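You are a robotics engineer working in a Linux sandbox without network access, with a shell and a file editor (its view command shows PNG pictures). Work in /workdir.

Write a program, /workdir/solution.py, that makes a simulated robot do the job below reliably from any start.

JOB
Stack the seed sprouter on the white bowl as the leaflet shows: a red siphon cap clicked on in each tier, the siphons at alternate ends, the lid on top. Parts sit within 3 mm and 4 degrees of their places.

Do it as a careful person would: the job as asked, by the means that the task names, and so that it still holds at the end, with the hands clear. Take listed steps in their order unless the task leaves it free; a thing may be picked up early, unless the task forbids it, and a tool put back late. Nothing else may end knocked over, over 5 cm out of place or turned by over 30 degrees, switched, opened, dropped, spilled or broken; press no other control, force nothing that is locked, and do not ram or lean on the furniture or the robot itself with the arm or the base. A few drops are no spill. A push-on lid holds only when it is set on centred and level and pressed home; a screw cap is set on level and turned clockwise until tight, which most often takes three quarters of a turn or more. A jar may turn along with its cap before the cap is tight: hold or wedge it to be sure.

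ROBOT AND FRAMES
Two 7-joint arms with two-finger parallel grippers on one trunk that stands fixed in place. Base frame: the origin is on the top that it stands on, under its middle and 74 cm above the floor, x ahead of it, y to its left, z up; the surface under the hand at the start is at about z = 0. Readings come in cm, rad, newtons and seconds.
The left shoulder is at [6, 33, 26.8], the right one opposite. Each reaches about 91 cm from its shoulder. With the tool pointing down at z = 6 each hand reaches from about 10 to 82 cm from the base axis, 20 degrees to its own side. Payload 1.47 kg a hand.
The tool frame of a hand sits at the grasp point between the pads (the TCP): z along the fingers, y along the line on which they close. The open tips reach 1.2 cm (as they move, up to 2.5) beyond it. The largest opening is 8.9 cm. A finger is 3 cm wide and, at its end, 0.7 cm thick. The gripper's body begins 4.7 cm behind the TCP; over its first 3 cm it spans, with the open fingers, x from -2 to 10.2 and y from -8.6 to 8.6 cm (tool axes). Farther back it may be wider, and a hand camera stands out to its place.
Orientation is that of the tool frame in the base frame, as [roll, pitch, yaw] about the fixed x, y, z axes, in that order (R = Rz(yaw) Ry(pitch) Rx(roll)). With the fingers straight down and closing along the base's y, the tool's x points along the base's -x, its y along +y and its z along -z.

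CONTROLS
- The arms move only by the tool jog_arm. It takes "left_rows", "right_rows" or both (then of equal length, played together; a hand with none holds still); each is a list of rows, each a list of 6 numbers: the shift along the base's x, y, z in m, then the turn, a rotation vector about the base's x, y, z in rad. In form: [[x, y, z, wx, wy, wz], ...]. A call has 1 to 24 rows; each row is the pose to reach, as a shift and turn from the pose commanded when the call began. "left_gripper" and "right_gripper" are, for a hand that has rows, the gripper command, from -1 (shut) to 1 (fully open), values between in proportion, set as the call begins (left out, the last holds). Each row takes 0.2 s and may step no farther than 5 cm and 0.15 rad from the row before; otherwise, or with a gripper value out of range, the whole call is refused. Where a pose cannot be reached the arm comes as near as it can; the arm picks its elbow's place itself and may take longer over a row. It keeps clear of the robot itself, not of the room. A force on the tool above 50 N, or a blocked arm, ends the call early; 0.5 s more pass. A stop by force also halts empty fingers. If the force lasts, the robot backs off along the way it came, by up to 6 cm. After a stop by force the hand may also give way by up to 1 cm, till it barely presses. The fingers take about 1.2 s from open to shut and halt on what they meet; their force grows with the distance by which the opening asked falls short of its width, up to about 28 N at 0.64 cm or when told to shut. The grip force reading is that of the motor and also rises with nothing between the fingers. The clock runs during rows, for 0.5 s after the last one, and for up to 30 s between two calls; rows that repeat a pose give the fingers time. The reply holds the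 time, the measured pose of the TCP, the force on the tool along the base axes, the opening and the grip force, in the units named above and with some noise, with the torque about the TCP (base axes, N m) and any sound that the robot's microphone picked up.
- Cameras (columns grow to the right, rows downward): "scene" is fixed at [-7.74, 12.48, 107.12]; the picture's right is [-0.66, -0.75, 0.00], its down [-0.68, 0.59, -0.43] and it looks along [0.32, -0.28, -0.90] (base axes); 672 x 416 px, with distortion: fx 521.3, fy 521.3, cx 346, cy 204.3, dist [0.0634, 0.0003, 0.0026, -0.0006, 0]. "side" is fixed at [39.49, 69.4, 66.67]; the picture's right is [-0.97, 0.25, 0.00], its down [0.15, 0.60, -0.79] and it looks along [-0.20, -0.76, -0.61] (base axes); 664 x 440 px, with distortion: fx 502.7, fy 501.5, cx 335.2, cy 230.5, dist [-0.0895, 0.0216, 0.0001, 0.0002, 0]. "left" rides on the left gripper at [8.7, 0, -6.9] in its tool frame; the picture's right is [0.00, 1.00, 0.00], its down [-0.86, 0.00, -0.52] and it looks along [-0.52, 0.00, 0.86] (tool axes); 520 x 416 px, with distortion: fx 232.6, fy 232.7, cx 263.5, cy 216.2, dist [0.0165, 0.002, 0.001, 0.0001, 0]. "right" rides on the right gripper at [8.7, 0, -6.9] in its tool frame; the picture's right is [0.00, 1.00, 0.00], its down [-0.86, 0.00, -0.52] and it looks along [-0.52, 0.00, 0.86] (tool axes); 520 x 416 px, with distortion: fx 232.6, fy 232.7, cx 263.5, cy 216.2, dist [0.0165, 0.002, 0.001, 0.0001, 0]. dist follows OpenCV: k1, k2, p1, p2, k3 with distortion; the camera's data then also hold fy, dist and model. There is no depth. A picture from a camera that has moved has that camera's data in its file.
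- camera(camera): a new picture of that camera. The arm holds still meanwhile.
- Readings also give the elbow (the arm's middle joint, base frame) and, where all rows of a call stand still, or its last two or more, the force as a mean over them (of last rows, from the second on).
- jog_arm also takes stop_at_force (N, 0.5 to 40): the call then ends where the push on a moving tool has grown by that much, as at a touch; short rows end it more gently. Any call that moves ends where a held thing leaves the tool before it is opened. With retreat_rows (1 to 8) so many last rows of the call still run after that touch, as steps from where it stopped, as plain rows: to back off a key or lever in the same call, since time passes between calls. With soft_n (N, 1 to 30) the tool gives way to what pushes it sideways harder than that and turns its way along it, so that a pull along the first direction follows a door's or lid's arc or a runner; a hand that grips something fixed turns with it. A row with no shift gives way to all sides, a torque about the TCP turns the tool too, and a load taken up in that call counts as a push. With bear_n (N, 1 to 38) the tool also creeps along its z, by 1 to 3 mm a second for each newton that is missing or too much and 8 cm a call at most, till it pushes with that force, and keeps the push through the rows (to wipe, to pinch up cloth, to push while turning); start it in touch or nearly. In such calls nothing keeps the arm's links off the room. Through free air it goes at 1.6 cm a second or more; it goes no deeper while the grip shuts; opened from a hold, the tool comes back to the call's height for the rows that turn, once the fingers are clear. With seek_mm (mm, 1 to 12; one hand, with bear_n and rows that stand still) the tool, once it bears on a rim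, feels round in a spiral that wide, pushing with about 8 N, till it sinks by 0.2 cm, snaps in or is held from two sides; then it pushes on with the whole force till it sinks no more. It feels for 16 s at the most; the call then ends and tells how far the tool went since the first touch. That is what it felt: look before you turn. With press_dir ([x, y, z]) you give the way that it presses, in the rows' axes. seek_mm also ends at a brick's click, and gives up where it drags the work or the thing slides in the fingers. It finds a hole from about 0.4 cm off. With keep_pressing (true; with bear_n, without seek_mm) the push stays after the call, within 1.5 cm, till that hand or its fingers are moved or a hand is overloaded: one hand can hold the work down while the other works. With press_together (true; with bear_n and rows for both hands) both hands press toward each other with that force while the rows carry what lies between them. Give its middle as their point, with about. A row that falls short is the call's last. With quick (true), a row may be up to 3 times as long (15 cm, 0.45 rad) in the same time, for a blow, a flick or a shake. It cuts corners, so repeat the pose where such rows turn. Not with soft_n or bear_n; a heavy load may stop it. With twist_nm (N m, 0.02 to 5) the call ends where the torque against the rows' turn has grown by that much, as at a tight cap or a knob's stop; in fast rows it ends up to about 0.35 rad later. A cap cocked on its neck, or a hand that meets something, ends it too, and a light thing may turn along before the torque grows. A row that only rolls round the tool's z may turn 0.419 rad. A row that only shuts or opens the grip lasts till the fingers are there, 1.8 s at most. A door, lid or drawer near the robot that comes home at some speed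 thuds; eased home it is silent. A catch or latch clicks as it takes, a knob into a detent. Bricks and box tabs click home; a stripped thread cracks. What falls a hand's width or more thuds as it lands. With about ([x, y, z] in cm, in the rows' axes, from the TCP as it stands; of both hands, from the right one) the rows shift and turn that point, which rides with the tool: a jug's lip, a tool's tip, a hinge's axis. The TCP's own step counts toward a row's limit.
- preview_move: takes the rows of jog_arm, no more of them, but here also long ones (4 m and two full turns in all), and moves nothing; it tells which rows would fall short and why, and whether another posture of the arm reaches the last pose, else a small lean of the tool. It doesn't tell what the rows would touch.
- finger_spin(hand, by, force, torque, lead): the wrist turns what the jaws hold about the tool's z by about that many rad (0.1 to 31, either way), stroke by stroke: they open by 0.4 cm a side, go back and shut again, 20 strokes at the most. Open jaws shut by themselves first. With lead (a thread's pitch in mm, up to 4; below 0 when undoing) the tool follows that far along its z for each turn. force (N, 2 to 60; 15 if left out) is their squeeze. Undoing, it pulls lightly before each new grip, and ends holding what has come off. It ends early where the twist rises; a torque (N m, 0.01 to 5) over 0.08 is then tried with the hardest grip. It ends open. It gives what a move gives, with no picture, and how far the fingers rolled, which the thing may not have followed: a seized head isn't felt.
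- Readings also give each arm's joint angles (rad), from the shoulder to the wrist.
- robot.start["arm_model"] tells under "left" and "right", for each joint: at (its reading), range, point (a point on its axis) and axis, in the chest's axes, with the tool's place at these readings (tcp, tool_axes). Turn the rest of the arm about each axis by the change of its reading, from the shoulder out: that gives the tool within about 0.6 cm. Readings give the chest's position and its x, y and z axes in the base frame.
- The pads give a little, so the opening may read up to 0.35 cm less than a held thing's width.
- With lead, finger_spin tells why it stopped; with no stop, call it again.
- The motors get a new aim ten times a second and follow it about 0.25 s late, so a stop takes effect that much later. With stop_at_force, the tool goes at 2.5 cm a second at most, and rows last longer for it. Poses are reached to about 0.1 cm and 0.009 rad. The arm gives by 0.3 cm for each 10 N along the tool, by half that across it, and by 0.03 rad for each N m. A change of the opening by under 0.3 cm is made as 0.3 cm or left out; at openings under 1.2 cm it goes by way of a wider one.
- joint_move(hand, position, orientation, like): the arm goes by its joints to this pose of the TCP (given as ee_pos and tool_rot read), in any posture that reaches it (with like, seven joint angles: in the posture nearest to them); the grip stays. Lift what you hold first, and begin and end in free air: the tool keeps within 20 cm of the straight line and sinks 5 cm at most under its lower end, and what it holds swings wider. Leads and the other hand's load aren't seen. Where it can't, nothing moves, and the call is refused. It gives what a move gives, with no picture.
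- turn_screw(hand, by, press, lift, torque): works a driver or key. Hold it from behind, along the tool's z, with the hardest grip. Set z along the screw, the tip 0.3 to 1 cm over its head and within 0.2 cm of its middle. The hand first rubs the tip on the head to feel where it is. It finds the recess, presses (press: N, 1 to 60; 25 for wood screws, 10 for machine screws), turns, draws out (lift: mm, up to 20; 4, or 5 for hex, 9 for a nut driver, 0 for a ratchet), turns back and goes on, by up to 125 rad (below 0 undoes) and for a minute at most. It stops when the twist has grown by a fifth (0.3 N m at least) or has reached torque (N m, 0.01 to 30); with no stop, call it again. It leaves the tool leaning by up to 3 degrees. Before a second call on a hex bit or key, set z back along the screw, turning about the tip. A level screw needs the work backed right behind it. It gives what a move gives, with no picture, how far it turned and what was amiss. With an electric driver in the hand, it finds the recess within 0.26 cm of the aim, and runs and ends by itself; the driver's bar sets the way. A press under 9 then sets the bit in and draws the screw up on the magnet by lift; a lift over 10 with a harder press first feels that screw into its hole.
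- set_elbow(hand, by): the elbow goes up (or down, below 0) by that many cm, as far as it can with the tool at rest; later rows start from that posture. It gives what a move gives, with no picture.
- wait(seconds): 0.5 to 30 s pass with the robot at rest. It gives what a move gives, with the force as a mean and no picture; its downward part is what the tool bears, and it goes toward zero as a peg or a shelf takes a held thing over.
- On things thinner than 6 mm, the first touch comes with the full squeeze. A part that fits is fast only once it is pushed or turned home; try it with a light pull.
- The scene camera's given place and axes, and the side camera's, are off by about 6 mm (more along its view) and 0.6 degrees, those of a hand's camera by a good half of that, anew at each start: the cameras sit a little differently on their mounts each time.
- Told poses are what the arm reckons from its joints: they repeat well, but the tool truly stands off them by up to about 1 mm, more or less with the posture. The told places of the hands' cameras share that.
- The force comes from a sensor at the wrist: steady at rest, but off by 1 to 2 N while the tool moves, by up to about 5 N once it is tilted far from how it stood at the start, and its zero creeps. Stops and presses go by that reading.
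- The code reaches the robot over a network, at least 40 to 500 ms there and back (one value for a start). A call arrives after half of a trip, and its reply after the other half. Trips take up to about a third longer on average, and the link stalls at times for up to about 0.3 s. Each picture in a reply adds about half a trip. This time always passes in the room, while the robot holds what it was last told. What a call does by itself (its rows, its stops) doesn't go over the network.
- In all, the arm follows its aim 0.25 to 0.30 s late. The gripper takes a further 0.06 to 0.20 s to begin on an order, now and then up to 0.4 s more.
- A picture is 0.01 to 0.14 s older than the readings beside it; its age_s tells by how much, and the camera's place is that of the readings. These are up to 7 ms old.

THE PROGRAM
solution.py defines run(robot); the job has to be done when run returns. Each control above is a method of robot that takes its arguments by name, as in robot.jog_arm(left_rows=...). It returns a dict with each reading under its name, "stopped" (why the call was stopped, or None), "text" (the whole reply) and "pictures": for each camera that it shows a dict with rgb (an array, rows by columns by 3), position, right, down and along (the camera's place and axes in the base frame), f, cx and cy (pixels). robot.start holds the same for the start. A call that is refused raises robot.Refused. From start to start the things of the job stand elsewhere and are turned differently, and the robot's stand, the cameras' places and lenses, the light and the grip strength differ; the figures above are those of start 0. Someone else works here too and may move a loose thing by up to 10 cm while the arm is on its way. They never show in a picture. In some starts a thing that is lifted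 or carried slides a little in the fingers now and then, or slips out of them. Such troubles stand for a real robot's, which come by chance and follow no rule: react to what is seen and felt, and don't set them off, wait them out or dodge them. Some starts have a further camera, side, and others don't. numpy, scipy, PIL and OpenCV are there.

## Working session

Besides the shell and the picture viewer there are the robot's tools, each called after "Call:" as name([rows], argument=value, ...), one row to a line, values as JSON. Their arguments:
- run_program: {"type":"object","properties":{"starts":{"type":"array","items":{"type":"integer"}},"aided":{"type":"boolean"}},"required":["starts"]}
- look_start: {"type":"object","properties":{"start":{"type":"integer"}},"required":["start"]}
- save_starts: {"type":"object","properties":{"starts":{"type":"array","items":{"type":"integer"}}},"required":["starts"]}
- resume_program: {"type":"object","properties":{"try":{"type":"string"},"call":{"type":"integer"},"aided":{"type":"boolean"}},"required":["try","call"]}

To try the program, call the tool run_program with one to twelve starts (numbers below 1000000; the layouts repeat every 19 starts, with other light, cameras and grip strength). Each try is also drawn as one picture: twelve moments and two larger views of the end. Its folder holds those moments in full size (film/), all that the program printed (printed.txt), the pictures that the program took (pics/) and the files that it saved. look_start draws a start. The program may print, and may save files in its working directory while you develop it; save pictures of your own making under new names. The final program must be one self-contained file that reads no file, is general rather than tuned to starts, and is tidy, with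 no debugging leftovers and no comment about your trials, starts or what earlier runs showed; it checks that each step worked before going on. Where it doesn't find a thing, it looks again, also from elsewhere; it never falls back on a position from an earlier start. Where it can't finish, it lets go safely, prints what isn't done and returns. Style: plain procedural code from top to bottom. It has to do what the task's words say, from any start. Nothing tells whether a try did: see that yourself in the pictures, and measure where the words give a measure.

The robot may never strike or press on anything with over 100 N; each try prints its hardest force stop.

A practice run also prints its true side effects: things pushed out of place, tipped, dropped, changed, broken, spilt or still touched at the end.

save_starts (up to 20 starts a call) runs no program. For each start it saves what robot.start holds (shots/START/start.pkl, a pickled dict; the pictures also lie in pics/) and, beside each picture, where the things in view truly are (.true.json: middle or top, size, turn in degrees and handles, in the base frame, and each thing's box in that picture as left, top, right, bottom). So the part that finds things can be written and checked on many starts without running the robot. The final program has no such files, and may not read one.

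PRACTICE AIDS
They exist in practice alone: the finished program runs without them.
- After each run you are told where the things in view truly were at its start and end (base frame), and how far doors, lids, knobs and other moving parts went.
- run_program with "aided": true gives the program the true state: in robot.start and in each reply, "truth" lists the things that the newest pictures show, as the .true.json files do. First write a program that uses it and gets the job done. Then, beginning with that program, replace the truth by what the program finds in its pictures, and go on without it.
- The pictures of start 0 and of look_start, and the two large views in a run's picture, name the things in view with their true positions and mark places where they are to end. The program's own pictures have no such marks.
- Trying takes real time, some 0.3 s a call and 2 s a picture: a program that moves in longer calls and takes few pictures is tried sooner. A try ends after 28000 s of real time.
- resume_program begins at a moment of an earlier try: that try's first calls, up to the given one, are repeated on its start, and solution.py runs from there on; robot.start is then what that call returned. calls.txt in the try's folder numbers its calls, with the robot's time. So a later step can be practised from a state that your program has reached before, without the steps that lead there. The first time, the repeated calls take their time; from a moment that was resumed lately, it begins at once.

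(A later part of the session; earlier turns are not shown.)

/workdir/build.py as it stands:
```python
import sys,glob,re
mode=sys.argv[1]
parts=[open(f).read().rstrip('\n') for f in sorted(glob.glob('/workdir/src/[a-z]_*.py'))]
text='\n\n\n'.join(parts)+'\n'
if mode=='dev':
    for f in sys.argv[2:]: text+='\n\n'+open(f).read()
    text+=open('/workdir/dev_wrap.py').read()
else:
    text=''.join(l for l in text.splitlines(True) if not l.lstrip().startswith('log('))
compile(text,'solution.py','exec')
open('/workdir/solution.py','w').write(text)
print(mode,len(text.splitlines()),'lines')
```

```bash
cd /workdir && python build.py final && awk 'length>120' solution.py; python /tmp/u.py; grep -n "truth\|open(" solution.py; wc -l solution.py; cp solution.py /tmp/final_059.py; sed -n 1,400p solution.py
```

```text
final 2146 lines
unused globals {'run'}
2146 solution.py
"""Stack the seed sprouter on its bowl in the leaflet's order: tier, cap, tier, cap, tier, cap, lid.

Lengths are in cm, forces in N.  A thing is a dict with its kind, its place p and its axes R.
The origin of a bowl or tier is the middle of its rim, with x toward the (first) siphon; that of
the lid is the middle of its upper face; that of a cap is its middle, with z toward its shut end.
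"""
import cv2
import numpy as np
from scipy.ndimage import gaussian_filter1d, map_coordinates
from scipy.optimize import least_squares
from scipy.spatial.distance import cdist
from scipy.spatial.transform import Rotation

# ---------------------------------------------------------------- the parts

HALF_LENGTH, HALF_WIDTH, CORNER = 7.5, 5.0, 1.6
WALL = 0.28
BOWL_HEIGHT = 4.8
TIER_RISE = 3.4             # from rim to rim in the stack
FOOT = 0.6                  # how far a tier or the lid reaches into the rim below it
LID_PLATE = 0.3
KNOB_RADIUS, KNOB_HEIGHT = 1.1, 2.0
CAP_RADIUS, CAP_HALF = 0.85, 1.1
SPIGOT = np.array([4.85, 0.0, -3.2])     # the cap's seat in a tier
BOARD = 0.9
LEAFLET_HALF, LEAFLET_SLOPE, LEAFLET_HEIGHT = 21.0, 13.5, 26.5
LEAFLET_DEPTH = 19.3        # with its stand, which reaches nearly to the back wall
SHELF_DEPTH, SHELF_HEIGHT = 22.5, 72.0      # on that wall, with room to spare; its brackets slope down to the wall
COLOUR = {"bowl": "white", "tier": "green", "lid": "white", "cap": "red"}
# How far a standing thing's place (cm) and turn (rad) may be off a rough sighting.
STANDING = {"bowl": (3, 3, 0.05, 1e-3, 1e-3, 0.2), "tier": (3, 3, 0.5, 0.01, 0.01, 0.2),
            "lid": (3, 3, 0.7, 0.1, 0.1, 0.2)}
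# The same for a held thing, along and about the tool's axes.
SLIDE = {"tier": (0.4, 0.05, 0.3, 0.01, 0.06, 0.005), "lid": (0.3, 0.1, 0.2, 0.005, 0.05, 0.05),
         "cap": (0.15, 0.04, 0.15, 0.001, 0.001, 0.001)}
OPEN_GAP = {"bowl": 2.5, "tier": 2.5, "lid": 4.2, "cap": 3.2}
HELD_GAP = {"tier": (0.12, 0.6), "lid": (1.5, 2.7), "cap": (1.3, 2.95)}
# Where to aim, off the measured seat, as long as a part does not go in.
NUDGES = ((0, 0), (0, 0), (0.14, 0.12), (-0.14, -0.12), (0.14, -0.12), (-0.14, 0.12))
DEPTH = {"bowl": BOWL_HEIGHT, "tier": TIER_RISE + FOOT, "lid": LID_PLATE + FOOT}

# ---------------------------------------------------------------- the robot

HANDS = ("right", "left")
MIRROR = {"left": -1.0, "right": 1.0}
SHOULDER = {"left": np.array([6.0, 33.0, 26.8]), "right": np.array([6.0, -33.0, 26.8])}
LINKS = np.array([[0, 0, 0], [0, 0, 0], [0, 0, 29.3], [5.25, 0, 0], [-7.75, 0, 34.25], [0, 0, 0], [-7.6, 0, 9.7]])
JOINT_MIN = np.array([-3.05, -1.4, -1.6, 0.45, -2.1, 0.0, -3.05])
JOINT_MAX = np.array([3.05, 2.05, 1.6, 3.159, 2.1, 3.10, 3.05])
JOINT_SPARE = np.array([0.25, 0.35, 0.25, 0.14, 0.2, 0.15, 0.25])
SELF_ROOM = 3.6             # the robot keeps this far from its own links
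FOOT_ROOM = 8.4             # and a hand this far from the axis of either arm's foot
LOW_SLACK = 0.6             # low over the table its finger tips may come nearer by this much
# Balls that fill the right arm (the left one mirrors it): link, place in the link's frame, radius.
ARM_BALLS = np.array([
    (0, 0, 0, -28.8, 5.0), (0, 0, 0, -22, 4.8), (0, 0, 0, -17, 4.6), (0, 0, 0, -12, 4.6), (0, 0, 0, -6, 4.8),
    (0, 0, 0, 0, 5), (1, 0, 7.5, 0, 5), (1, 0, 7.5, 6, 4.6), (1, 0, 7.5, 12, 5), (1, 0, 0, 12, 5),
    (1, 0, 0, 18, 4.6), (2, 2, 0, -6, 5), (2, 2.5, 0.5, -1, 7.5), (3, 0, -7.5, 0, 4.8), (3, -7.75, -7.5, 7.75, 4.8),
    (3, -7.75, 0, 8, 4.8), (3, -7.75, 0, 14, 4.2), (4, 0, 0, -15, 4.2), (4, 0, -3, -10, 3.6), (4, 0, -7, -5, 3.4),
    (4, 0, -7, 0, 4), (5, 0, 0, 0, 4.2), (5, 0, 3, 0, 4), (5, -7.6, 0, -3, 4.6), (5, -7.6, 0, 4, 4.2)])
# The post between the arms, as balls in the base frame.
POST_BALLS = np.array([(0, 0, 0, 6), (5, 0, 9, 4.5), (0, 0, 9, 4.5), (-7, 0, 9, 4.5)]
                      + [(-0.255 * (z - 10), 0, z, 3) for z in range(14, 75, 4)])
CAMERA_PLACE = np.array([8.66, 0.0, -6.88])         # in the tool frame
CAMERA_SLANT = 31.1
CAMERA_ALONG = np.array([-np.sin(np.radians(CAMERA_SLANT)), 0.0, np.cos(np.radians(CAMERA_SLANT))])
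CAMERA_DOWN = np.cross(CAMERA_ALONG, [0.0, 1.0, 0.0])
MOUNT_DOUBT = np.array([0.25, 0.25, 0.5, 0.005, 0.005, 0.005])
ARM_DOUBT = 0.04            # how far the tool may stand off its told place
LOOKOUT = np.array([0.0, -0.95, 0.0, 2.42, 0.2, 1.42, 0.0])
PARKED = np.array([0.0, -0.7, 0.0, 1.7, 0.0, 2.0, 0.0])
BLUR = 0.25                 # pixels
WIDE = 8.9
PAD_HALF = 1.5
LEANS = (-40, -30, -15, 0, 15, 30, 45, 50, 60)      # of the tool, in degrees, at which it can work on the table
DETOUR = 15.0               # the cost of a grip with which a thing has to be set down and taken again
SAFE_HEIGHT = 5.6           # over all that lies loose on the table
STACK_ROOM = 2.2            # kept round the stack on the way, since a held part may slide lower
LOW_HEIGHT = 3.3            # over the loose caps; a cap is carried no higher than it has to be
UP = np.array([0.0, 0.0, 1.0])

# What the program knows: the newest readings, the cameras' corrections and the things on the table.
state = {}


def turn(axis, degrees):
    return Rotation.from_euler(axis, degrees, degrees=True).as_matrix()


def unit(v):
    return v / np.maximum(np.linalg.norm(v, axis=-1, keepdims=True), 1e-9)


def heading_of(v):
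    return np.degrees(np.arctan2(v[1], v[0]))


def yaw_of(R):
    return heading_of(R[:, 0])


def tilt_of(R):
    return np.degrees(np.arccos(np.clip(R[2, 2], -1, 1)))


def angle_between(A, B):
    return np.degrees(Rotation.from_matrix(A @ B.T).magnitude())


def wrap(degrees):
    return (degrees + 180) % 360 - 180


def thing(kind, p, R):
    return {"kind": kind, "p": np.array(p, float), "R": np.array(R, float)}


def tool_axes(yaw, lean=0.0):
    """Fingers down, camera toward yaw; a lean above 0 raises the camera's side."""
    return turn("z", yaw) @ turn("y", -lean) @ np.diag([1.0, -1.0, -1.0])


def tip_reach(gap):
    """How far the finger tips stand beyond the TCP at this opening."""
    return np.sqrt(5.5 ** 2 - (gap / 2 - 0.9) ** 2) - 3.0


def other(hand):
    return "left" if hand == "right" else "right"


# ---------------------------------------------------------------- kinematics

def forward(hand, q):
    """For many sets of joint angles: TCP, tool axes, and each link's origin and axes."""
    q = np.atleast_2d(q)
    R = np.tile(np.eye(3), (len(q), 1, 1))
    p = np.tile(SHOULDER[hand], (len(q), 1))
    origins, frames = [], []
    for i in range(7):
        p = p + R @ LINKS[i]
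        angle = q[:, i:i + 1] * (1.0 if i % 2 else MIRROR[hand])
        c, s = np.cos(angle), np.sin(angle)
        x, y, z = R[:, :, 0], R[:, :, 1], R[:, :, 2]
        R = np.stack([c * x - s * z, y, s * x + c * z] if i % 2 else [c * x + s * y, c * y - s * x, z], -1)
        origins.append(p)
        frames.append(R)
    return p + 15.0 * R[:, :, 2], R * [-1, -1, 1], np.stack(origins, 1), np.stack(frames, 1)


def inverse(hand, p, R, q, rounds):
    """Joint angles near q that reach the poses p, R, and which of them do."""
    q = np.array(q, float)
    miss = np.ones(len(q))
    for _ in range(rounds):
        unmet = np.flatnonzero(miss > 5e-4)
        if not len(unmet):
            break
        tcp, tool, origins, frames = forward(hand, q[unmet])
        axes = np.where((np.arange(7) % 2 == 1)[:, None], frames[..., 1], MIRROR[hand] * frames[..., 2])
        error = np.hstack([(p[unmet] - tcp) / 25, Rotation.from_matrix(R[unmet] @ tool.transpose(0, 2, 1)).as_rotvec()])
        J = np.concatenate([np.cross(axes, tcp[:, None] - origins) / 25, axes], 2)
        step = (J @ np.linalg.solve(J.transpose(0, 2, 1) @ J + 1e-3 * np.eye(6), error[..., None]))[..., 0]
        q[unmet] += step * np.minimum(1, 0.5 / (np.abs(step).max(1, keepdims=True) + 1e-9))
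        miss[unmet] = np.abs(error).max(1)
    return q, miss < 2e-3


def first_guesses(hand, p, R):
    """Postures to begin the search from: the elbow up or to a side."""
    w = p - 24.7 * R[:, :, 2] - SHOULDER[hand]
    heading = np.arctan2(w[:, 1], w[:, 0])
    pitch = np.arctan2(R[:, 0, 2] * np.cos(heading) + R[:, 1, 2] * np.sin(heading), R[:, 2, 2]) % (2 * np.pi)
    guesses = []
    for swivel, roll in ((0, 0), (0.6, 0), (-0.6, 0), (0.7, 1.2), (-0.7, -1.2)):
        out = np.maximum(np.hypot(w[:, 0], w[:, 1]) - 7 * np.cos(roll), 5)
        d = np.clip(np.hypot(out, w[:, 2]), 16, 63)
        q2 = 1.394 - np.arctan2(w[:, 2], out) - np.arccos((29.77 ** 2 + d * d - 35.12 ** 2) / (2 * 29.77 * d))
        q4 = 3.542 - np.arccos((29.77 ** 2 + 35.12 ** 2 - d * d) / (2 * 29.77 * 35.12))
        zero = np.zeros(len(p))
        q = np.stack([MIRROR[hand] * heading - swivel, q2, zero + swivel, q4, zero + roll, pitch - q2 - q4, zero], 1)
        rest = forward(hand, q)[1].transpose(0, 2, 1) @ R
        q[:, 6] = MIRROR[hand] * np.arctan2(rest[:, 1, 0] - rest[:, 0, 1], rest[:, 0, 0] + rest[:, 1, 1])
        guesses.append(q)
    return np.stack(guesses, 1)


# ---------------------------------------------------------------- keeping clear

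def hand_balls(gap):
    """Balls that fill a hand, in the tool frame: place, radius, and the room that each is to keep."""
    tip = tip_reach(gap)
    balls = [(0, 0, -16.5, 4.4, 0.8), (9.3, 0, -8.3, 2.0, 0.5), (6, 0, -10.7, 1.2, 0.5)]
    for s in (-1, 1):
        balls += [(0, 2 * s, -8, 3.3, 0.6), (0, 1.3 * s, -12, 3.7, 0.6), (1.5, 3.6 * s, -6, 1.6, 0.5),
                  (-1.2, 3.6 * s, -6, 1.6, 0.5), (-4.5, 0.8 * s, -9.4, 1.9, 0.4),
                  (0, s * (4 + 0.37 * gap), -4.9, 1.4, 0.4), (0, s * (gap / 2 + 1.3), tip - 4.4, 1.3, 0.3)]
        balls += [(x, s * (gap / 2 + 0.35), tip - 0.35, 0.36, 0.1) for x in (-1.15, -0.4, 0.4, 1.15)]
        balls += [(x, s * (gap / 2 + 0.65), tip - z, 0.66, 0.1) for x in (-0.9, 0, 0.9) for z in (1.7, 2.9)]
    return np.array(balls)


def outline(inset=0.0, per_side=0):
    """Points round the rounded rectangle of bowl, tiers and lid."""
    points = []
    for k, (sx, sy) in enumerate(((1, 1), (-1, 1), (-1, -1), (1, -1))):
        angles = (k + np.linspace(0, 1, 7)) * np.pi / 2
        arc = (CORNER - inset) * np.stack([np.cos(angles), np.sin(angles)], 1)
        points.append(arc + [sx * (HALF_LENGTH - CORNER), sy * (HALF_WIDTH - CORNER)])
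    for k in range(4):
        points[k] = np.vstack([points[k], np.linspace(points[k][-1], points[(k + 1) % 4][0], per_side + 2)[1:-1]])
    return np.vstack(points)


def load_balls(load):
    """Balls round a held thing, whose pose is given in the tool frame."""
    if load["kind"] == "cap":
        return np.array([[*load["p"], 1.0, 0.0]])
    ring = outline(0.5, 4)[::2]
    heights = {-0.5, 0.5 - DEPTH[load["kind"]]}
    points = np.vstack([np.c_[ring, np.full(len(ring), z)] for z in heights]) @ load["R"].T + load["p"]
    return np.c_[points, np.full(len(points), 0.5), np.full(len(points), 0.3)]


def robot_balls(hand, q, gap, load=None):
    """Centres of the balls of an arm, its hand and its load; their radii, room and link numbers."""
    tcp, tool, origins, frames = forward(hand, q)
    links = ARM_BALLS[:, 0].astype(int)
    local = ARM_BALLS[:, 1:4] * [1, MIRROR[hand], 1]
    arm = origins[:, links] + np.einsum("nkij,kj->nki", frames[:, links], local)
    end = hand_balls(gap) if load is None else np.vstack([hand_balls(gap), load_balls(load)])
    centres = np.concatenate([arm, tcp[:, None] + end[:, :3] @ tool.transpose(0, 2, 1)], 1)
    return (centres, np.r_[ARM_BALLS[:, 4], end[:, 3]], np.r_[np.full(len(links), 1.0), end[:, 4]],
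            np.r_[links, np.full(len(end), 7)])


def prism_distance(across, z, bottom, top):
    along = np.maximum(z - top, bottom - z)
    return np.hypot(np.maximum(across, 0), np.maximum(along, 0)) + np.minimum(np.maximum(across, along), 0)


def across_outline(points):
    """Signed distance from the rounded rectangle, as seen from above."""
    a, b = np.abs(points[..., 0]) - HALF_LENGTH + CORNER, np.abs(points[..., 1]) - HALF_WIDTH + CORNER
    return np.hypot(np.maximum(a, 0), np.maximum(b, 0)) + np.minimum(np.maximum(a, b), 0) - CORNER


def distance_to(item, points):
    """Signed distance of points from a thing."""
    v = (points - item["p"]) @ item["R"]
    x, y, z = v[..., 0], v[..., 1], v[..., 2]
    if item["kind"] == "cap":
        return prism_distance(np.hypot(x, y) - CAP_RADIUS, z, -CAP_HALF, CAP_HALF)
    if item["kind"] == "leaflet":
        ramp = (z * LEAFLET_SLOPE - x * LEAFLET_HEIGHT) / np.hypot(LEAFLET_SLOPE, LEAFLET_HEIGHT)
        margin = np.clip(0.2 + z / 7, 0.2, 1.5)
        return np.maximum(np.maximum(ramp, z - LEAFLET_HEIGHT), np.abs(y) - LEAFLET_HALF) - margin
    across = across_outline(v)
    if item["kind"] == "lid":
        knob = prism_distance(np.hypot(x, y) - KNOB_RADIUS, z, 0, KNOB_HEIGHT)
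        return np.minimum(prism_distance(across, z, -DEPTH["lid"], 0), knob)
    if item["kind"] == "stack":
        return prism_distance(across, z, -item["p"][2], 0) - STACK_ROOM
    bottom = -DEPTH[item["kind"]]
    walls = prism_distance(np.abs(across + WALL / 2) - WALL / 2, z, bottom, 0)
    return np.minimum(walls, prism_distance(across, z, bottom, bottom + 0.6))


def stack_parts():
    """The bowl and what has been stacked on it."""
    bowl = state["bowl"]
    if bowl is None:
        return []
    return [bowl] + [tier_seat(level) for level in range(state["level"])]


def solid_stack():
    """The stack and the room round it as one block, which a travelling hand stays out of."""
    return [{**top, "kind": "stack"} for top in stack_parts()[-1:]]


def tier_seat(level):
    """Where the tier of this level belongs: the siphons lie at alternate ends."""
    bowl = state["bowl"]
    return thing("tier", bowl["p"] + UP * TIER_RISE * (level + 1), bowl["R"] @ turn("z", 180 * level))


def obstacles(spare=()):
    items = stack_parts() + state["tiers"] + state["caps"] + [state["lid"], state["leaflet"]]
    return [item for item in items if item is not None and not any(item is s for s in spare)]


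def ball_gaps(centres, radii, balls):
    gaps = cdist(centres.reshape(-1, 3), balls[:, :3]) - balls[:, 3]
    return gaps.min(1).reshape(centres.shape[:2]) - radii


def clearances(hand, q, gap, load, items, floor, partner=PARKED):
    """For each posture, the room to spare toward each thing in turn; below 0 it comes too near."""
    centres, radii, room, links = robot_balls(hand, q, gap, load)
    moving = links >= 1
    C, r = centres[:, moving], radii[moving] + room[moving]
    ground = np.maximum(np.where(room[moving] > 0.35, BOARD, -1.0), floor)
    front = state["front"] - C[..., 0]
    shelf = np.maximum(front - SHELF_DEPTH, 0.9 * (SHELF_HEIGHT - C[..., 2]) + 0.4 * (front - SHELF_DEPTH))
    spaces = [space - r for space in (C[..., 2] - ground, C[..., 1] - state["side"], front, shelf)]
    spaces += [distance_to(item, C) - r for item in items]
    rest, rest_radii = robot_balls(other(hand), partner, WIDE)[:2]
    slim = radii - LOW_SLACK * (centres[..., 2] < 3.0) * (links == 7)
    spaces += [ball_gaps(C, slim[:, moving] + SELF_ROOM, balls) for balls in (POST_BALLS, np.c_[rest[0], rest_radii])]
    for top in SHOULDER.values():
        v = centres[:, links == 7] - top
        spaces.append(np.maximum(np.hypot(v[..., 0], v[..., 1]) - FOOT_ROOM, v[..., 2]) - slim[:, links == 7])
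    for near, far, margin in ((links <= 1, links >= 4, SELF_ROOM), ((links == 2) | (links == 3), links >= 5, 0.5),
                              (links == 4, links == 7, 0.5)):
        gaps = np.linalg.norm(centres[:, near, None] - centres[:, None, far], axis=3)
        spaces.append((gaps - radii[near, None] - slim[:, None, far]).min(2) - margin)
    return np.stack([space.min(1) for space in spaces], 1)


def best_postures(hand, routes, gap, load, spare, floor):
    """Routes are lists of tool poses that lie a short straight move apart.

    Gives the cost of each route (inf: not to be done) and the posture at its last pose.
    """
    places = np.array([[p for p, _ in route] for route in routes])
    axes = np.array([[R for _, R in route] for route in routes])
    q = first_guesses(hand, places[:, 0], axes[:, 0])
    owner = np.repeat(np.arange(len(routes)), q.shape[1])
    q = q.reshape(-1, 7)
    cost = np.zeros(len(q))
    for k in range(places.shape[1]):
        q, good = inverse(hand, places[owner, k], axes[owner, k], q, 12 if k else 25)
        if k == 0:
            q = np.where(np.arange(7) % 2 == 0, (q + np.pi) % (2 * np.pi) - np.pi, q)
        good &= ((q > JOINT_MIN + JOINT_SPARE) & (q < JOINT_MAX - JOINT_SPARE)).all(1)
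        good &= np.linalg.norm((forward(hand, q)[2][:, 5] - SHOULDER[hand])[:, :2], axis=1) > 9
        q, owner, cost = q[good], owner[good], cost[good]
        if not len(q):
            break
        room = clearances(hand, q, gap, load, obstacles(spare), floor).min(1)
        awkward = (np.maximum(np.abs(q) - [1.6, 9, 0, 2.9, 0, 9, 2.3], 0) @ [4, 0, 0.6, 3, 0.4, 0, 1]
                   + np.maximum([0, 0, 0, 0.9, 0, 0.35, 0] - np.abs(q), 0) @ [0, 0, 0, 4, 0, 3, 0])
        cost += (awkward + 1.5 * np.maximum(1 - room, 0)) / places.shape[1]
        q, owner, cost = q[room > 0], owner[room > 0], cost[room > 0]
    cost += (0.15 if state["load"][hand] is None else 0.5) * np.abs(q - joints(hand)).max(1, initial=0)
    for posture in state["unreached"][hand]:
        cost += 3.0 * (np.abs(q - posture).max(1, initial=0) < 0.25)
    costs, postures = np.full(len(routes), np.inf), np.zeros((len(routes), 7))
    for i in np.argsort(-cost):
        costs[owner[i]], postures[owner[i]] = cost[i], q[i]
    return costs, postures


def choose(hand, options, gap, load=None, spare=(), floor=-0.5):
    """The cheapest of these options (each has a cost and a route) that the hand can do, with its posture, or None."""
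    options = sorted(options, key=lambda option: option["cost"])
    best = None
    for k in range(0, len(options), 24):
        batch = options[k:k + 24]
        if best and batch[0]["cost"] + 0.4 > best["cost"]:
            break
        costs, postures = best_postures(hand, [option["route"] for option in batch], gap, load, spare, floor)
        for option, cost, posture in zip(batch, costs + [option["cost"] for option in batch], postures):
            if cost < (best["cost"] if best else np.inf):
                best = {**option, "cost": cost, "hand": hand, "posture": posture}
    return best


def cheapest(plans):
    return min((plan for plan in plans if plan), key=lambda plan: plan["cost"], default=None)


def lowest(p, R, gap, load=None):
    """The height of the lowest point of a hand and its load."""
    balls = hand_balls(gap) if load is None else np.vstack([hand_balls(gap), load_balls(load)])
    return (p[2] + balls[:, :3] @ R[2] - balls[:, 3] - balls[:, 4]).min()


def travel_height(load):
    return LOW_HEIGHT if load is not None and load["kind"] == "cap" else SAFE_HEIGHT


def hover_over(p, R, gap, load, height=SAFE_HEIGHT, way=UP):
    """The pose over this one from which the hand may travel."""
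    return p + way * max(3.0, height + 0.8 - lowest(p, R, gap, load)), R


def line_between(a, b):
    return np.linspace(a, b, int(np.abs(b - a)[:6].max() / 0.06 + np.abs(b - a)[6] / 0.15) + 3)


def simple_paths(hand, start, goal):
    """Paths to try first: straight, round a corner (some joints move first, or last), or with the hand higher."""
    paths = [[goal]]
    for first in ([1], [1, 3, 5], [0, 2, 4, 6], [0, 2, 3, 4, 5, 6]):
        via = np.where(np.isin(np.arange(7), first), goal, start)
        if forward(hand, via)[1][0, 2, 2] < -0.75:
            paths.append([via, goal])
    tcp, tool = forward(hand, np.array([start, goal]))[:2]
```

Call:
run_program(starts=[5084,5085,5086,5087,5088,5089,5090,5091,5092,5093,5094,5095], aided=false)

```text
start 5084: the program ran to its end; ended at 1223 s after 711 calls; force stops 0; side effects: none; picture: runs/059_start5084/film.png
truly, at the start (base frame, cm): drip bowl middle [25.6, 9.7, 2.4], turned -99.0 degrees; sprouting tier middle [27.2, 27.0, 2.9], turned -5.0 degrees; sprouting tier middle [27.7, 44.7, 2.9], turned -77.0 degrees; sprouting tier middle [31.1, -7.7, 2.9], turned -1.0 degrees; sprouter lid middle [32.0, -24.8, 2.4], turned 12.0 degrees; siphon cap middle [21.0, -6.4, 1.8], turned 60.0 degrees; siphon cap middle [18.8, -14.1, 2.0], turned -91.0 degrees; siphon cap middle [10.9, -21.4, 0.9], turned -134.0 degrees; sprouter leaflet middle [49.7, 21.4, 13.3], turned -90.0 degrees; tray board middle [27.8, 33.5, 0.5], turned -95.0 degrees; siphon board middle [28.0, -14.3, 0.5], turned -91.0 degrees
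truly, at the end (base frame, cm): drip bowl middle [25.6, 9.7, 2.4], turned -98.0 degrees; sprouting tier middle [25.5, 9.8, 9.6], turned 82.0 degrees; sprouting tier middle [25.5, 9.7, 13.0], turned -98.0 degrees; sprouting tier middle [25.6, 9.7, 6.2], turned -98.0 degrees; sprouter lid middle [25.5, 9.7, 15.9], turned 82.0 degrees; siphon cap middle [24.9, 5.0, 6.1], turned -60.0 degrees; siphon cap middle [26.2, 14.5, 9.5], turned -60.0 degrees; siphon cap middle [24.8, 5.0, 12.9], turned -65.0 degrees; sprouter leaflet middle [49.7, 21.4, 13.3], turned -90.0 degrees; tray board middle [27.8, 33.5, 0.5], turned -95.0 degrees; siphon board middle [28.0, -14.3, 0.5], turned -91.0 degrees
The sprouter is stacked.

start 5085: the program ran to its end; ended at 712 s after 454 calls; force stops 0; side effects: none; picture: runs/059_start5085/film.png
truly, at the start (base frame, cm): drip bowl middle [32.6, 0.1, 2.4], turned 150.0 degrees; sprouting tier middle [35.0, 16.1, 2.9], turned -4.0 degrees; sprouting tier middle [39.1, 31.6, 2.9], turned -92.0 degrees; sprouting tier middle [35.2, -16.0, 2.9], turned 172.0 degrees; sprouter lid middle [34.9, -31.0, 2.4], turned 0.0 degrees; siphon cap middle [22.7, -18.4, 2.0], turned -90.0 degrees; siphon cap middle [22.7, -24.4, 2.0], turned -90.0 degrees; siphon cap middle [18.9, -27.5, 1.2], turned -170.0 degrees; sprouter leaflet middle [56.4, 0.1, 13.3], turned -90.0 degrees; siphon board middle [31.9, -24.4, 0.5], turned -90.0 degrees; tray board middle [35.4, 22.7, 0.5], turned -94.0 degrees
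truly, at the end (base frame, cm): drip bowl middle [32.6, 0.1, 2.4], turned 150.0 degrees; sprouting tier middle [32.8, 0.1, 9.6], turned -30.0 degrees; sprouting tier middle [32.8, 0.1, 13.0], turned 150.0 degrees; sprouting tier middle [32.7, 0.1, 6.2], turned 150.0 degrees; sprouter lid middle [32.7, 0.2, 15.9], turned -30.0 degrees; siphon cap middle [28.5, 2.5, 6.1], turned -119.0 degrees; siphon cap middle [36.9, -2.3, 9.5], turned -166.0 degrees; siphon cap middle [28.6, 2.5, 12.9], turned -160.0 degrees; siphon board middle [31.9, -24.4, 0.5], turned -90.0 degrees; tray board middle [35.4, 22.7, 0.5], turned -94.0 degrees
The sprouter is stacked.

start 5086: the program ran to its end; ended at 716 s after 485 calls; force stops 0; side effects: none; picture: runs/059_start5086/film.png
truly, at the start (base frame, cm): drip bowl middle [35.5, 3.7, 2.4], turned 23.0 degrees; sprouting tier middle [39.8, 21.6, 2.9], turned 11.0 degrees; sprouting tier middle [36.2, 37.7, 2.9], turned 125.0 degrees; sprouting tier middle [41.8, -13.5, 2.9], turned -170.0 degrees; sprouter lid middle [42.1, -28.8, 2.4], turned -86.0 degrees; siphon cap middle [27.7, -13.4, 2.0], turned -90.0 degrees; siphon cap middle [30.7, -21.8, 1.8], turned -136.0 degrees; siphon cap middle [20.8, -25.8, 0.9], turned 70.0 degrees; siphon board middle [36.9, -19.4, 0.5], turned -90.0 degrees; sprouter leaflet middle [62.4, 0.5, 13.3], turned -87.0 degrees; tray board middle [38.5, 28.1, 0.5], turned -79.0 degrees
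truly, at the end (base frame, cm): drip bowl middle [35.6, 3.7, 2.4], turned 23.0 degrees; sprouting tier middle [35.7, 3.7, 9.6], turned -157.0 degrees; sprouting tier middle [35.6, 3.8, 13.0], turned 23.0 degrees; sprouting tier middle [35.6, 3.7, 6.2], turned 23.0 degrees; sprouter lid middle [35.7, 3.8, 15.9], turned 23.0 degrees; siphon cap middle [40.0, 5.6, 6.1], turned -160.0 degrees; siphon cap middle [31.3, 1.9, 9.5], turned -179.0 degrees; siphon cap middle [40.0, 5.7, 12.9], turned -169.0 degrees; tray board middle [38.5, 28.1, 0.5], turned -79.0 degrees; siphon board middle [36.9, -19.4, 0.5], turned -90.0 degrees
The sprouter is stacked.

start 5087: the program ran to its end; ended at 622 s after 444 calls; force stops 0; side effects: none; picture: runs/059_start5087/film.png
truly, at the start (base frame, cm): drip bowl middle [27.2, -4.8, 2.4], turned 41.0 degrees; sprouting tier middle [33.1, 12.8, 2.9], turned -3.0 degrees; sprouting tier middle [31.8, 30.9, 2.9], turned 8.0 degrees; sprouting tier middle [36.6, -23.0, 2.9], turned 94.0 degrees; sprouter lid middle [39.6, -42.7, 2.3], turned 134.0 degrees; siphon cap middle [25.2, -24.3, 1.8], turned -7.0 degrees; siphon cap middle [22.7, -29.4, 2.0], turned -90.0 degrees; siphon cap middle [24.2, -37.5, 1.8], turned 52.0 degrees; sprouter leaflet middle [56.0, -4.6, 13.3], turned -90.0 degrees; siphon board middle [31.9, -29.4, 0.5], turned -90.0 degrees; tray board middle [33.5, 19.4, 0.5], turned -93.0 degrees
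truly, at the end (base frame, cm): drip bowl middle [20.5, -2.0, 2.4], turned 40.0 degrees; sprouting tier middle [20.6, -2.1, 9.6], turned -140.0 degrees; sprouting tier middle [20.5, -2.1, 13.0], turned 40.0 degrees; sprouting tier middle [20.6, -2.1, 6.2], turned 40.0 degrees; sprouter lid middle [20.5, -2.0, 15.9], turned -140.0 degrees; siphon cap middle [24.3, 1.0, 6.1], turned -133.0 degrees; siphon cap middle [16.9, -5.2, 9.5], turned -117.0 degrees; siphon cap middle [24.2, 1.0, 12.9], turned 92.0 degrees; siphon board middle [31.9, -29.4, 0.5], turned -90.0 degrees; tray board middle [33.5, 19.4, 0.5], turned -93.0 degrees; sprouter leaflet middle [56.0, -4.6, 13.3], turned -90.0 degrees
The sprouter is stacked.

start 5088: the program ran to its end; ended at 1111 s after 735 calls; force stops 0; side effects: none; picture: runs/059_start5088/film.png
truly, at the start (base frame, cm): drip bowl middle [29.4, 4.6, 2.4], turned -94.0 degrees; sprouting tier middle [27.5, 20.8, 2.9], turned -177.0 degrees; sprouting tier middle [27.9, 41.4, 2.9], turned 46.0 degrees; sprouting tier middle [34.1, -13.6, 2.9], turned -7.0 degrees; sprouter lid middle [34.5, -29.4, 2.4], turned -30.0 degrees; siphon cap middle [23.0, -7.8, 1.8], turned -33.0 degrees; siphon cap middle [22.9, -15.8, 1.8], turned -128.0 degrees; siphon cap middle [17.1, -21.2, 0.9], turned -83.0 degrees; sprouter leaflet middle [57.8, 3.6, 13.3], turned -89.0 degrees; siphon board middle [30.4, -19.8, 0.5], turned -97.0 degrees; tray board middle [29.9, 31.1, 0.5], turned -88.0 degrees
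truly, at the end (base frame, cm): drip bowl middle [29.4, 4.6, 2.4], turned -94.0 degrees; sprouting tier middle [29.4, 4.7, 9.6], turned 87.0 degrees; sprouting tier middle [29.5, 4.6, 13.0], turned -94.0 degrees; sprouting tier middle [29.4, 4.6, 6.2], turned -93.0 degrees; sprouter lid middle [29.5, 4.6, 15.9], turned 86.0 degrees; siphon cap middle [29.1, -0.2, 6.1], turned 53.0 degrees; siphon cap middle [29.7, 9.4, 9.5], turned 62.0 degrees; siphon cap middle [29.2, -0.2, 12.9], turned 74.0 degrees; tray board middle [29.9, 31.1, 0.5], turned -88.0 degrees; siphon board middle [30.4, -19.8, 0.5], turned -97.0 degrees
The sprouter is stacked.

start 5089: the program ran to its end; ended at 737 s after 531 calls; force stops 0; side effects: none; picture: runs/059_start5089/film.png
truly, at the start (base frame, cm): drip bowl middle [35.8, -2.3, 2.4], turned -109.0 degrees; sprouting tier middle [39.3, 16.0, 2.9], turned -1.0 degrees; sprouting tier middle [41.8, 34.0, 2.9], turned 63.0 degrees; sprouting tier middle [41.0, -20.0, 2.9], turned -2.0 degrees; sprouter lid middle [42.7, -37.4, 2.4], turned -151.0 degrees; siphon cap middle [29.0, -14.1, 1.8], turned -174.0 degrees; siphon cap middle [28.6, -26.2, 2.0], turned -92.0 degrees; siphon cap middle [28.5, -30.2, 1.8], turned -5.0 degrees; siphon board middle [37.8, -26.5, 0.5], turned -92.0 degrees; tray board middle [39.4, 22.6, 0.5], turned -91.0 degrees; sprouter leaflet middle [61.9, -0.8, 13.3], turned -90.0 degrees
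truly, at the end (base frame, cm): drip bowl middle [35.8, -2.3, 2.4], turned -109.0 degrees; sprouting tier middle [35.8, -2.3, 9.6], turned 71.0 degrees; sprouting tier middle [35.8, -2.3, 13.0], turned -109.0 degrees; sprouting tier middle [35.8, -2.3, 6.2], turned -109.0 degrees; sprouter lid middle [35.7, -2.4, 15.9], turned -109.0 degrees; siphon cap middle [34.3, -6.9, 6.1], turned 76.0 degrees; siphon cap middle [37.4, 2.3, 9.5], turned -87.0 degrees; siphon cap middle [34.2, -6.8, 12.9], turned -100.0 degrees; siphon board middle [37.8, -26.5, 0.5], turned -92.0 degrees; tray board middle [39.4, 22.6, 0.5], turned -91.0 degrees
The sprouter is stacked.

start 5090: the program ran to its end; ended at 741 s after 507 calls; force stops 0; side effects: none; picture: runs/059_start5090/film.png
truly, at the start (base frame, cm): drip bowl middle [34.1, 2.1, 2.4], turned -145.0 degrees; sprouting tier middle [32.4, 21.4, 2.9], turned 160.0 degrees; sprouting tier middle [38.2, 36.2, 2.9], turned -11.0 degrees; sprouting tier middle [35.2, -16.6, 2.9], turned 0.0 degrees; sprouter lid middle [35.7, -32.5, 2.4], turned 146.0 degrees; siphon cap middle [23.2, -11.9, 1.8], turned 41.0 degrees; siphon cap middle [23.0, -23.3, 2.0], turned -90.0 degrees; siphon cap middle [15.0, -27.2, 0.9], turned -174.0 degrees; sprouter leaflet middle [57.5, 4.8, 13.3], turned -90.0 degrees; siphon board middle [32.2, -23.3, 0.5], turned -90.0 degrees; tray board middle [32.5, 25.8, 0.5], turned -97.0 degrees
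truly, at the end (base frame, cm): drip bowl middle [34.1, 2.1, 2.4], turned -145.0 degrees; sprouting tier middle [34.1, 2.1, 9.6], turned 35.0 degrees; sprouting tier middle [34.0, 2.1, 13.0], turned -145.0 degrees; sprouting tier middle [34.1, 2.1, 6.2], turned -145.0 degrees; sprouter lid middle [34.0, 2.1, 15.9], turned -145.0 degrees; siphon cap middle [30.1, -0.6, 6.1], turned 2.0 degrees; siphon cap middle [38.1, 4.9, 9.5], turned 24.0 degrees; siphon cap middle [30.1, -0.6, 12.9], turned 62.0 degrees; tray board middle [32.5, 25.8, 0.5], turned -97.0 degrees; siphon board middle [32.2, -23.3, 0.5], turned -90.0 degrees
The sprouter is stacked.

start 5091: the program ran to its end; ended at 932 s after 629 calls; force stops 0; side effects: none; picture: runs/059_start5091/film.png
truly, at the start (base frame, cm): drip bowl middle [24.8, 7.6, 2.4], turned 94.0 degrees; sprouting tier middle [27.0, 24.6, 2.9], turned -11.0 degrees; sprouting tier middle [29.5, 37.5, 2.9], turned -11.0 degrees; sprouting tier middle [29.9, -12.8, 2.9], turned 0.0 degrees; sprouter lid middle [29.9, -26.0, 2.4], turned 0.0 degrees; siphon cap middle [17.9, -10.3, 1.8], turned -173.0 degrees; siphon cap middle [17.7, -19.4, 2.0], turned -90.0 degrees; siphon cap middle [11.4, -21.1, 0.9], turned -89.0 degrees; sprouter leaflet middle [52.6, 9.9, 13.3], turned -90.0 degrees; siphon board middle [26.9, -19.4, 0.5], turned -90.0 degrees; tray board middle [28.3, 31.0, 0.5], turned -101.0 degrees
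truly, at the end (base frame, cm): drip bowl middle [24.8, 7.6, 2.4], turned 94.0 degrees; sprouting tier middle [24.8, 7.6, 9.6], turned -86.0 degrees; sprouting tier middle [24.9, 7.6, 13.0], turned 94.0 degrees; sprouting tier middle [24.8, 7.5, 6.2], turned 94.0 degrees; sprouter lid middle [24.8, 7.6, 15.9], turned 94.0 degrees; siphon cap middle [24.5, 12.3, 6.1], turned 155.0 degrees; siphon cap middle [25.2, 2.8, 9.5], turned -83.0 degrees; tray board middle [28.3, 31.0, 0.5], turned -101.0 degrees; siphon board middle [26.9, -19.4, 0.5], turned -90.0 degrees; sprouter leaflet middle [52.6, 9.9, 13.3], turned -90.0 degrees
The sprouter is stacked.

start 5092: the program ran to its end; ended at 1101 s after 721 calls; force stops 0; side effects: none; picture: runs/059_start5092/film.png
truly, at the start (base frame, cm): drip bowl middle [23.4, -9.1, 2.4], turned -172.0 degrees; sprouting tier middle [25.7, 9.5, 2.9], turned -138.0 degrees; sprouting tier middle [34.6, 24.0, 2.9], turned -13.0 degrees; sprouting tier middle [29.9, -27.8, 2.9], turned 0.0 degrees; sprouter lid middle [36.8, -45.2, 2.4], turned -164.0 degrees; siphon cap middle [17.7, -28.4, 2.0], turned -90.0 degrees; siphon cap middle [19.0, -32.3, 1.8], turned 22.0 degrees; siphon cap middle [16.7, -36.2, 1.8], turned 101.0 degrees; sprouter leaflet middle [51.9, -10.1, 13.3], turned -93.0 degrees; tray board middle [27.7, 14.5, 0.5], turned -102.0 degrees; siphon board middle [26.9, -34.4, 0.5], turned -90.0 degrees
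truly, at the end (base frame, cm): drip bowl middle [23.4, -9.1, 2.4], turned -172.0 degrees; sprouting tier middle [23.4, -9.1, 9.6], turned 8.0 degrees; sprouting tier middle [23.4, -9.1, 13.0], turned -172.0 degrees; sprouting tier middle [23.4, -9.2, 6.2], turned -172.0 degrees; sprouter lid middle [23.4, -9.2, 15.9], turned -172.0 degrees; siphon cap middle [18.7, -9.9, 6.1], turned -76.0 degrees; siphon cap middle [28.2, -8.4, 9.5], turned 78.0 degrees; siphon cap middle [18.7, -9.8, 12.9], turned 81.0 degrees; siphon board middle [26.9, -34.4, 0.5], turned -90.0 degrees; sprouter leaflet middle [51.9, -10.1, 13.3], turned -93.0 degrees; tray board middle [27.7, 14.5, 0.5], turned -102.0 degrees
The sprouter is stacked.

start 5093: the program ran to its end; ended at 689 s after 478 calls; force stops 0; side effects: none; picture: runs/059_start5093/film.png
truly, at the start (base frame, cm): drip bowl middle [32.2, 5.1, 2.4], turned -122.0 degrees; sprouting tier middle [34.6, 23.4, 2.9], turned -3.0 degrees; sprouting tier middle [35.3, 36.6, 2.9], turned -3.0 degrees; sprouting tier middle [34.9, -12.8, 2.9], turned 0.0 degrees; sprouter lid middle [40.2, -32.6, 2.3], turned 108.0 degrees; siphon cap middle [22.9, -10.1, 1.8], turned -130.0 degrees; siphon cap middle [22.7, -19.4, 2.0], turned -90.0 degrees; siphon cap middle [26.9, -23.8, 1.8], turned -1.0 degrees; siphon board middle [31.9, -19.4, 0.5], turned -90.0 degrees; sprouter leaflet middle [57.8, 2.5, 13.3], turned -88.0 degrees; tray board middle [35.0, 30.0, 0.5], turned -93.0 degrees
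truly, at the end (base frame, cm): drip bowl middle [32.3, 5.1, 2.4], turned -122.0 degrees; sprouting tier middle [32.3, 5.0, 9.6], turned 58.0 degrees; sprouting tier middle [32.3, 5.1, 13.0], turned -123.0 degrees; sprouting tier middle [32.3, 5.1, 6.2], turned -122.0 degrees; sprouter lid middle [32.3, 5.1, 15.9], turned -122.0 degrees; siphon cap middle [29.7, 1.0, 6.1], turned 6.0 degrees; siphon cap middle [34.9, 9.1, 9.5], turned -129.0 degrees; siphon cap middle [29.7, 1.1, 12.9], turned -126.0 degrees; tray board middle [35.0, 30.0, 0.5], turned -93.0 degrees; siphon board middle [31.9, -19.4, 0.5], turned -90.0 degrees
The sprouter is stacked.

start 5094: the program ran to its end; ended at 993 s after 692 calls; force stops 0; side effects: none; picture: runs/059_start5094/film.png
truly, at the start (base frame, cm): drip bowl middle [40.4, -4.9, 2.4], turned 72.0 degrees; sprouting tier middle [36.6, 13.7, 2.9], turned 0.0 degrees; sprouting tier middle [32.2, 28.8, 2.9], turned 46.0 degrees; sprouting tier middle [39.9, -22.8, 2.9], turned 0.0 degrees; sprouter lid middle [43.1, -39.7, 2.4], turned 108.0 degrees; siphon cap middle [29.3, -24.1, 1.8], turned 12.0 degrees; siphon cap middle [28.1, -32.3, 1.8], turned -153.0 degrees; siphon cap middle [22.8, -35.8, 1.1], turned -156.0 degrees; sprouter leaflet middle [62.0, -8.0, 13.3], turned -88.0 degrees; siphon board middle [36.9, -29.4, 0.5], turned -90.0 degrees; tray board middle [36.6, 20.3, 0.5], turned -90.0 degrees
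truly, at the end (base frame, cm): drip bowl middle [40.4, -4.9, 2.4], turned 72.0 degrees; sprouting tier middle [40.4, -5.0, 9.6], turned -108.0 degrees; sprouting tier middle [40.4, -4.9, 13.0], turned 73.0 degrees; sprouting tier middle [40.4, -5.0, 6.2], turned 72.0 degrees; sprouter lid middle [40.4, -4.9, 15.9], turned 74.0 degrees; siphon cap middle [41.9, -0.4, 6.1], turned -101.0 degrees; siphon cap middle [38.9, -9.6, 9.5], turned -121.0 degrees; siphon cap middle [41.8, -0.3, 12.9], turned 66.0 degrees; siphon board middle [36.9, -29.4, 0.5], turned -90.0 degrees; tray board middle [36.6, 20.3, 0.5], turned -90.0 degrees
The sprouter is stacked.

start 5095: the program ran to its end; ended at 741 s after 529 calls; force stops 0; side effects: none; picture: runs/059_start5095/film.png
truly, at the start (base frame, cm): drip bowl middle [38.8, -7.0, 2.4], turned -170.0 degrees; sprouting tier middle [34.8, 10.2, 2.9], turned -8.0 degrees; sprouting tier middle [37.0, 30.9, 2.9], turned -105.0 degrees; sprouting tier middle [39.9, -22.8, 2.9], turned 0.0 degrees; sprouter lid middle [43.2, -41.3, 2.4], turned -57.0 degrees; siphon cap middle [29.0, -20.5, 1.8], turned 62.0 degrees; siphon cap middle [27.7, -29.4, 2.0], turned -90.0 degrees; siphon cap middle [20.5, -35.3, 0.9], turned 68.0 degrees; sprouter leaflet middle [62.8, -2.1, 13.3], turned -90.0 degrees; siphon board middle [36.9, -29.4, 0.5], turned -90.0 degrees; tray board middle [37.8, 19.9, 0.5], turned -93.0 degrees
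truly, at the end (base frame, cm): drip bowl middle [38.8, -7.0, 2.4], turned -170.0 degrees; sprouting tier middle [38.9, -7.1, 9.6], turned 10.0 degrees; sprouting tier middle [38.9, -7.0, 13.0], turned -170.0 degrees; sprouting tier middle [38.9, -7.0, 6.2], turned -170.0 degrees; sprouter lid middle [38.8, -6.9, 15.9], turned 10.0 degrees; siphon cap middle [34.1, -7.8, 6.1], turned 40.0 degrees; siphon cap middle [43.6, -6.2, 9.5], turned -103.0 degrees; siphon cap middle [34.2, -7.8, 12.9], turned -169.0 degrees; siphon board middle [36.9, -29.4, 0.5], turned -90.0 degrees; tray board middle [37.8, 19.9, 0.5], turned -93.0 degrees
The sprouter is stacked.
```

```bash
cd /workdir && ls runs/059_start5091 && for d in runs/059_start*; do echo "== $d: $(cat $d/printed.txt | tr '\n' '|')  calls: $(wc -l < $d/calls.txt)"; grep -i -n "left the tool\|thud\|stopped" $d/calls.txt | head -8 | cut -c1-220; done; head -20 runs/059_start5091/calls.txt | cut -c1-200
```

```text
calls.txt
film
film.png
pics
printed.txt
solution.py
== runs/059_start5084: The sprouter is stacked.|  calls: 711
== runs/059_start5085: The sprouter is stacked.|  calls: 453
== runs/059_start5086: The sprouter is stacked.|  calls: 485
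== runs/059_start5087: The sprouter is stacked.|  calls: 444
== runs/059_start5088: The sprouter is stacked.|  calls: 735
== runs/059_start5089: The sprouter is stacked.|  calls: 531
== runs/059_start5090: The sprouter is stacked.|  calls: 507
== runs/059_start5091: The sprouter is stacked.|  calls: 629
== runs/059_start5092: The sprouter is stacked.|  calls: 721
== runs/059_start5093: The sprouter is stacked.|  calls: 478
== runs/059_start5094: The sprouter is stacked.|  calls: 692
== runs/059_start5095: The sprouter is stacked.|  calls: 529
1 1.6 s joint_move
2 2.9 s joint_move
3 4.2 s joint_move
4 5.5 s joint_move
5 6.8 s joint_move
6 8.1 s joint_move
7 9.3 s joint_move
8 10.6 s joint_move
9 12.2 s joint_move
10 13.4 s joint_move
11 14.6 s joint_move
12 16.6 s joint_move
13 17.8 s joint_move
14 19.0 s joint_move
15 20.2 s joint_move
16 21.5 s joint_move
17 23.6 s joint_move
18 24.9 s joint_move
19 26.2 s joint_move
20 30.2 s joint_move
```

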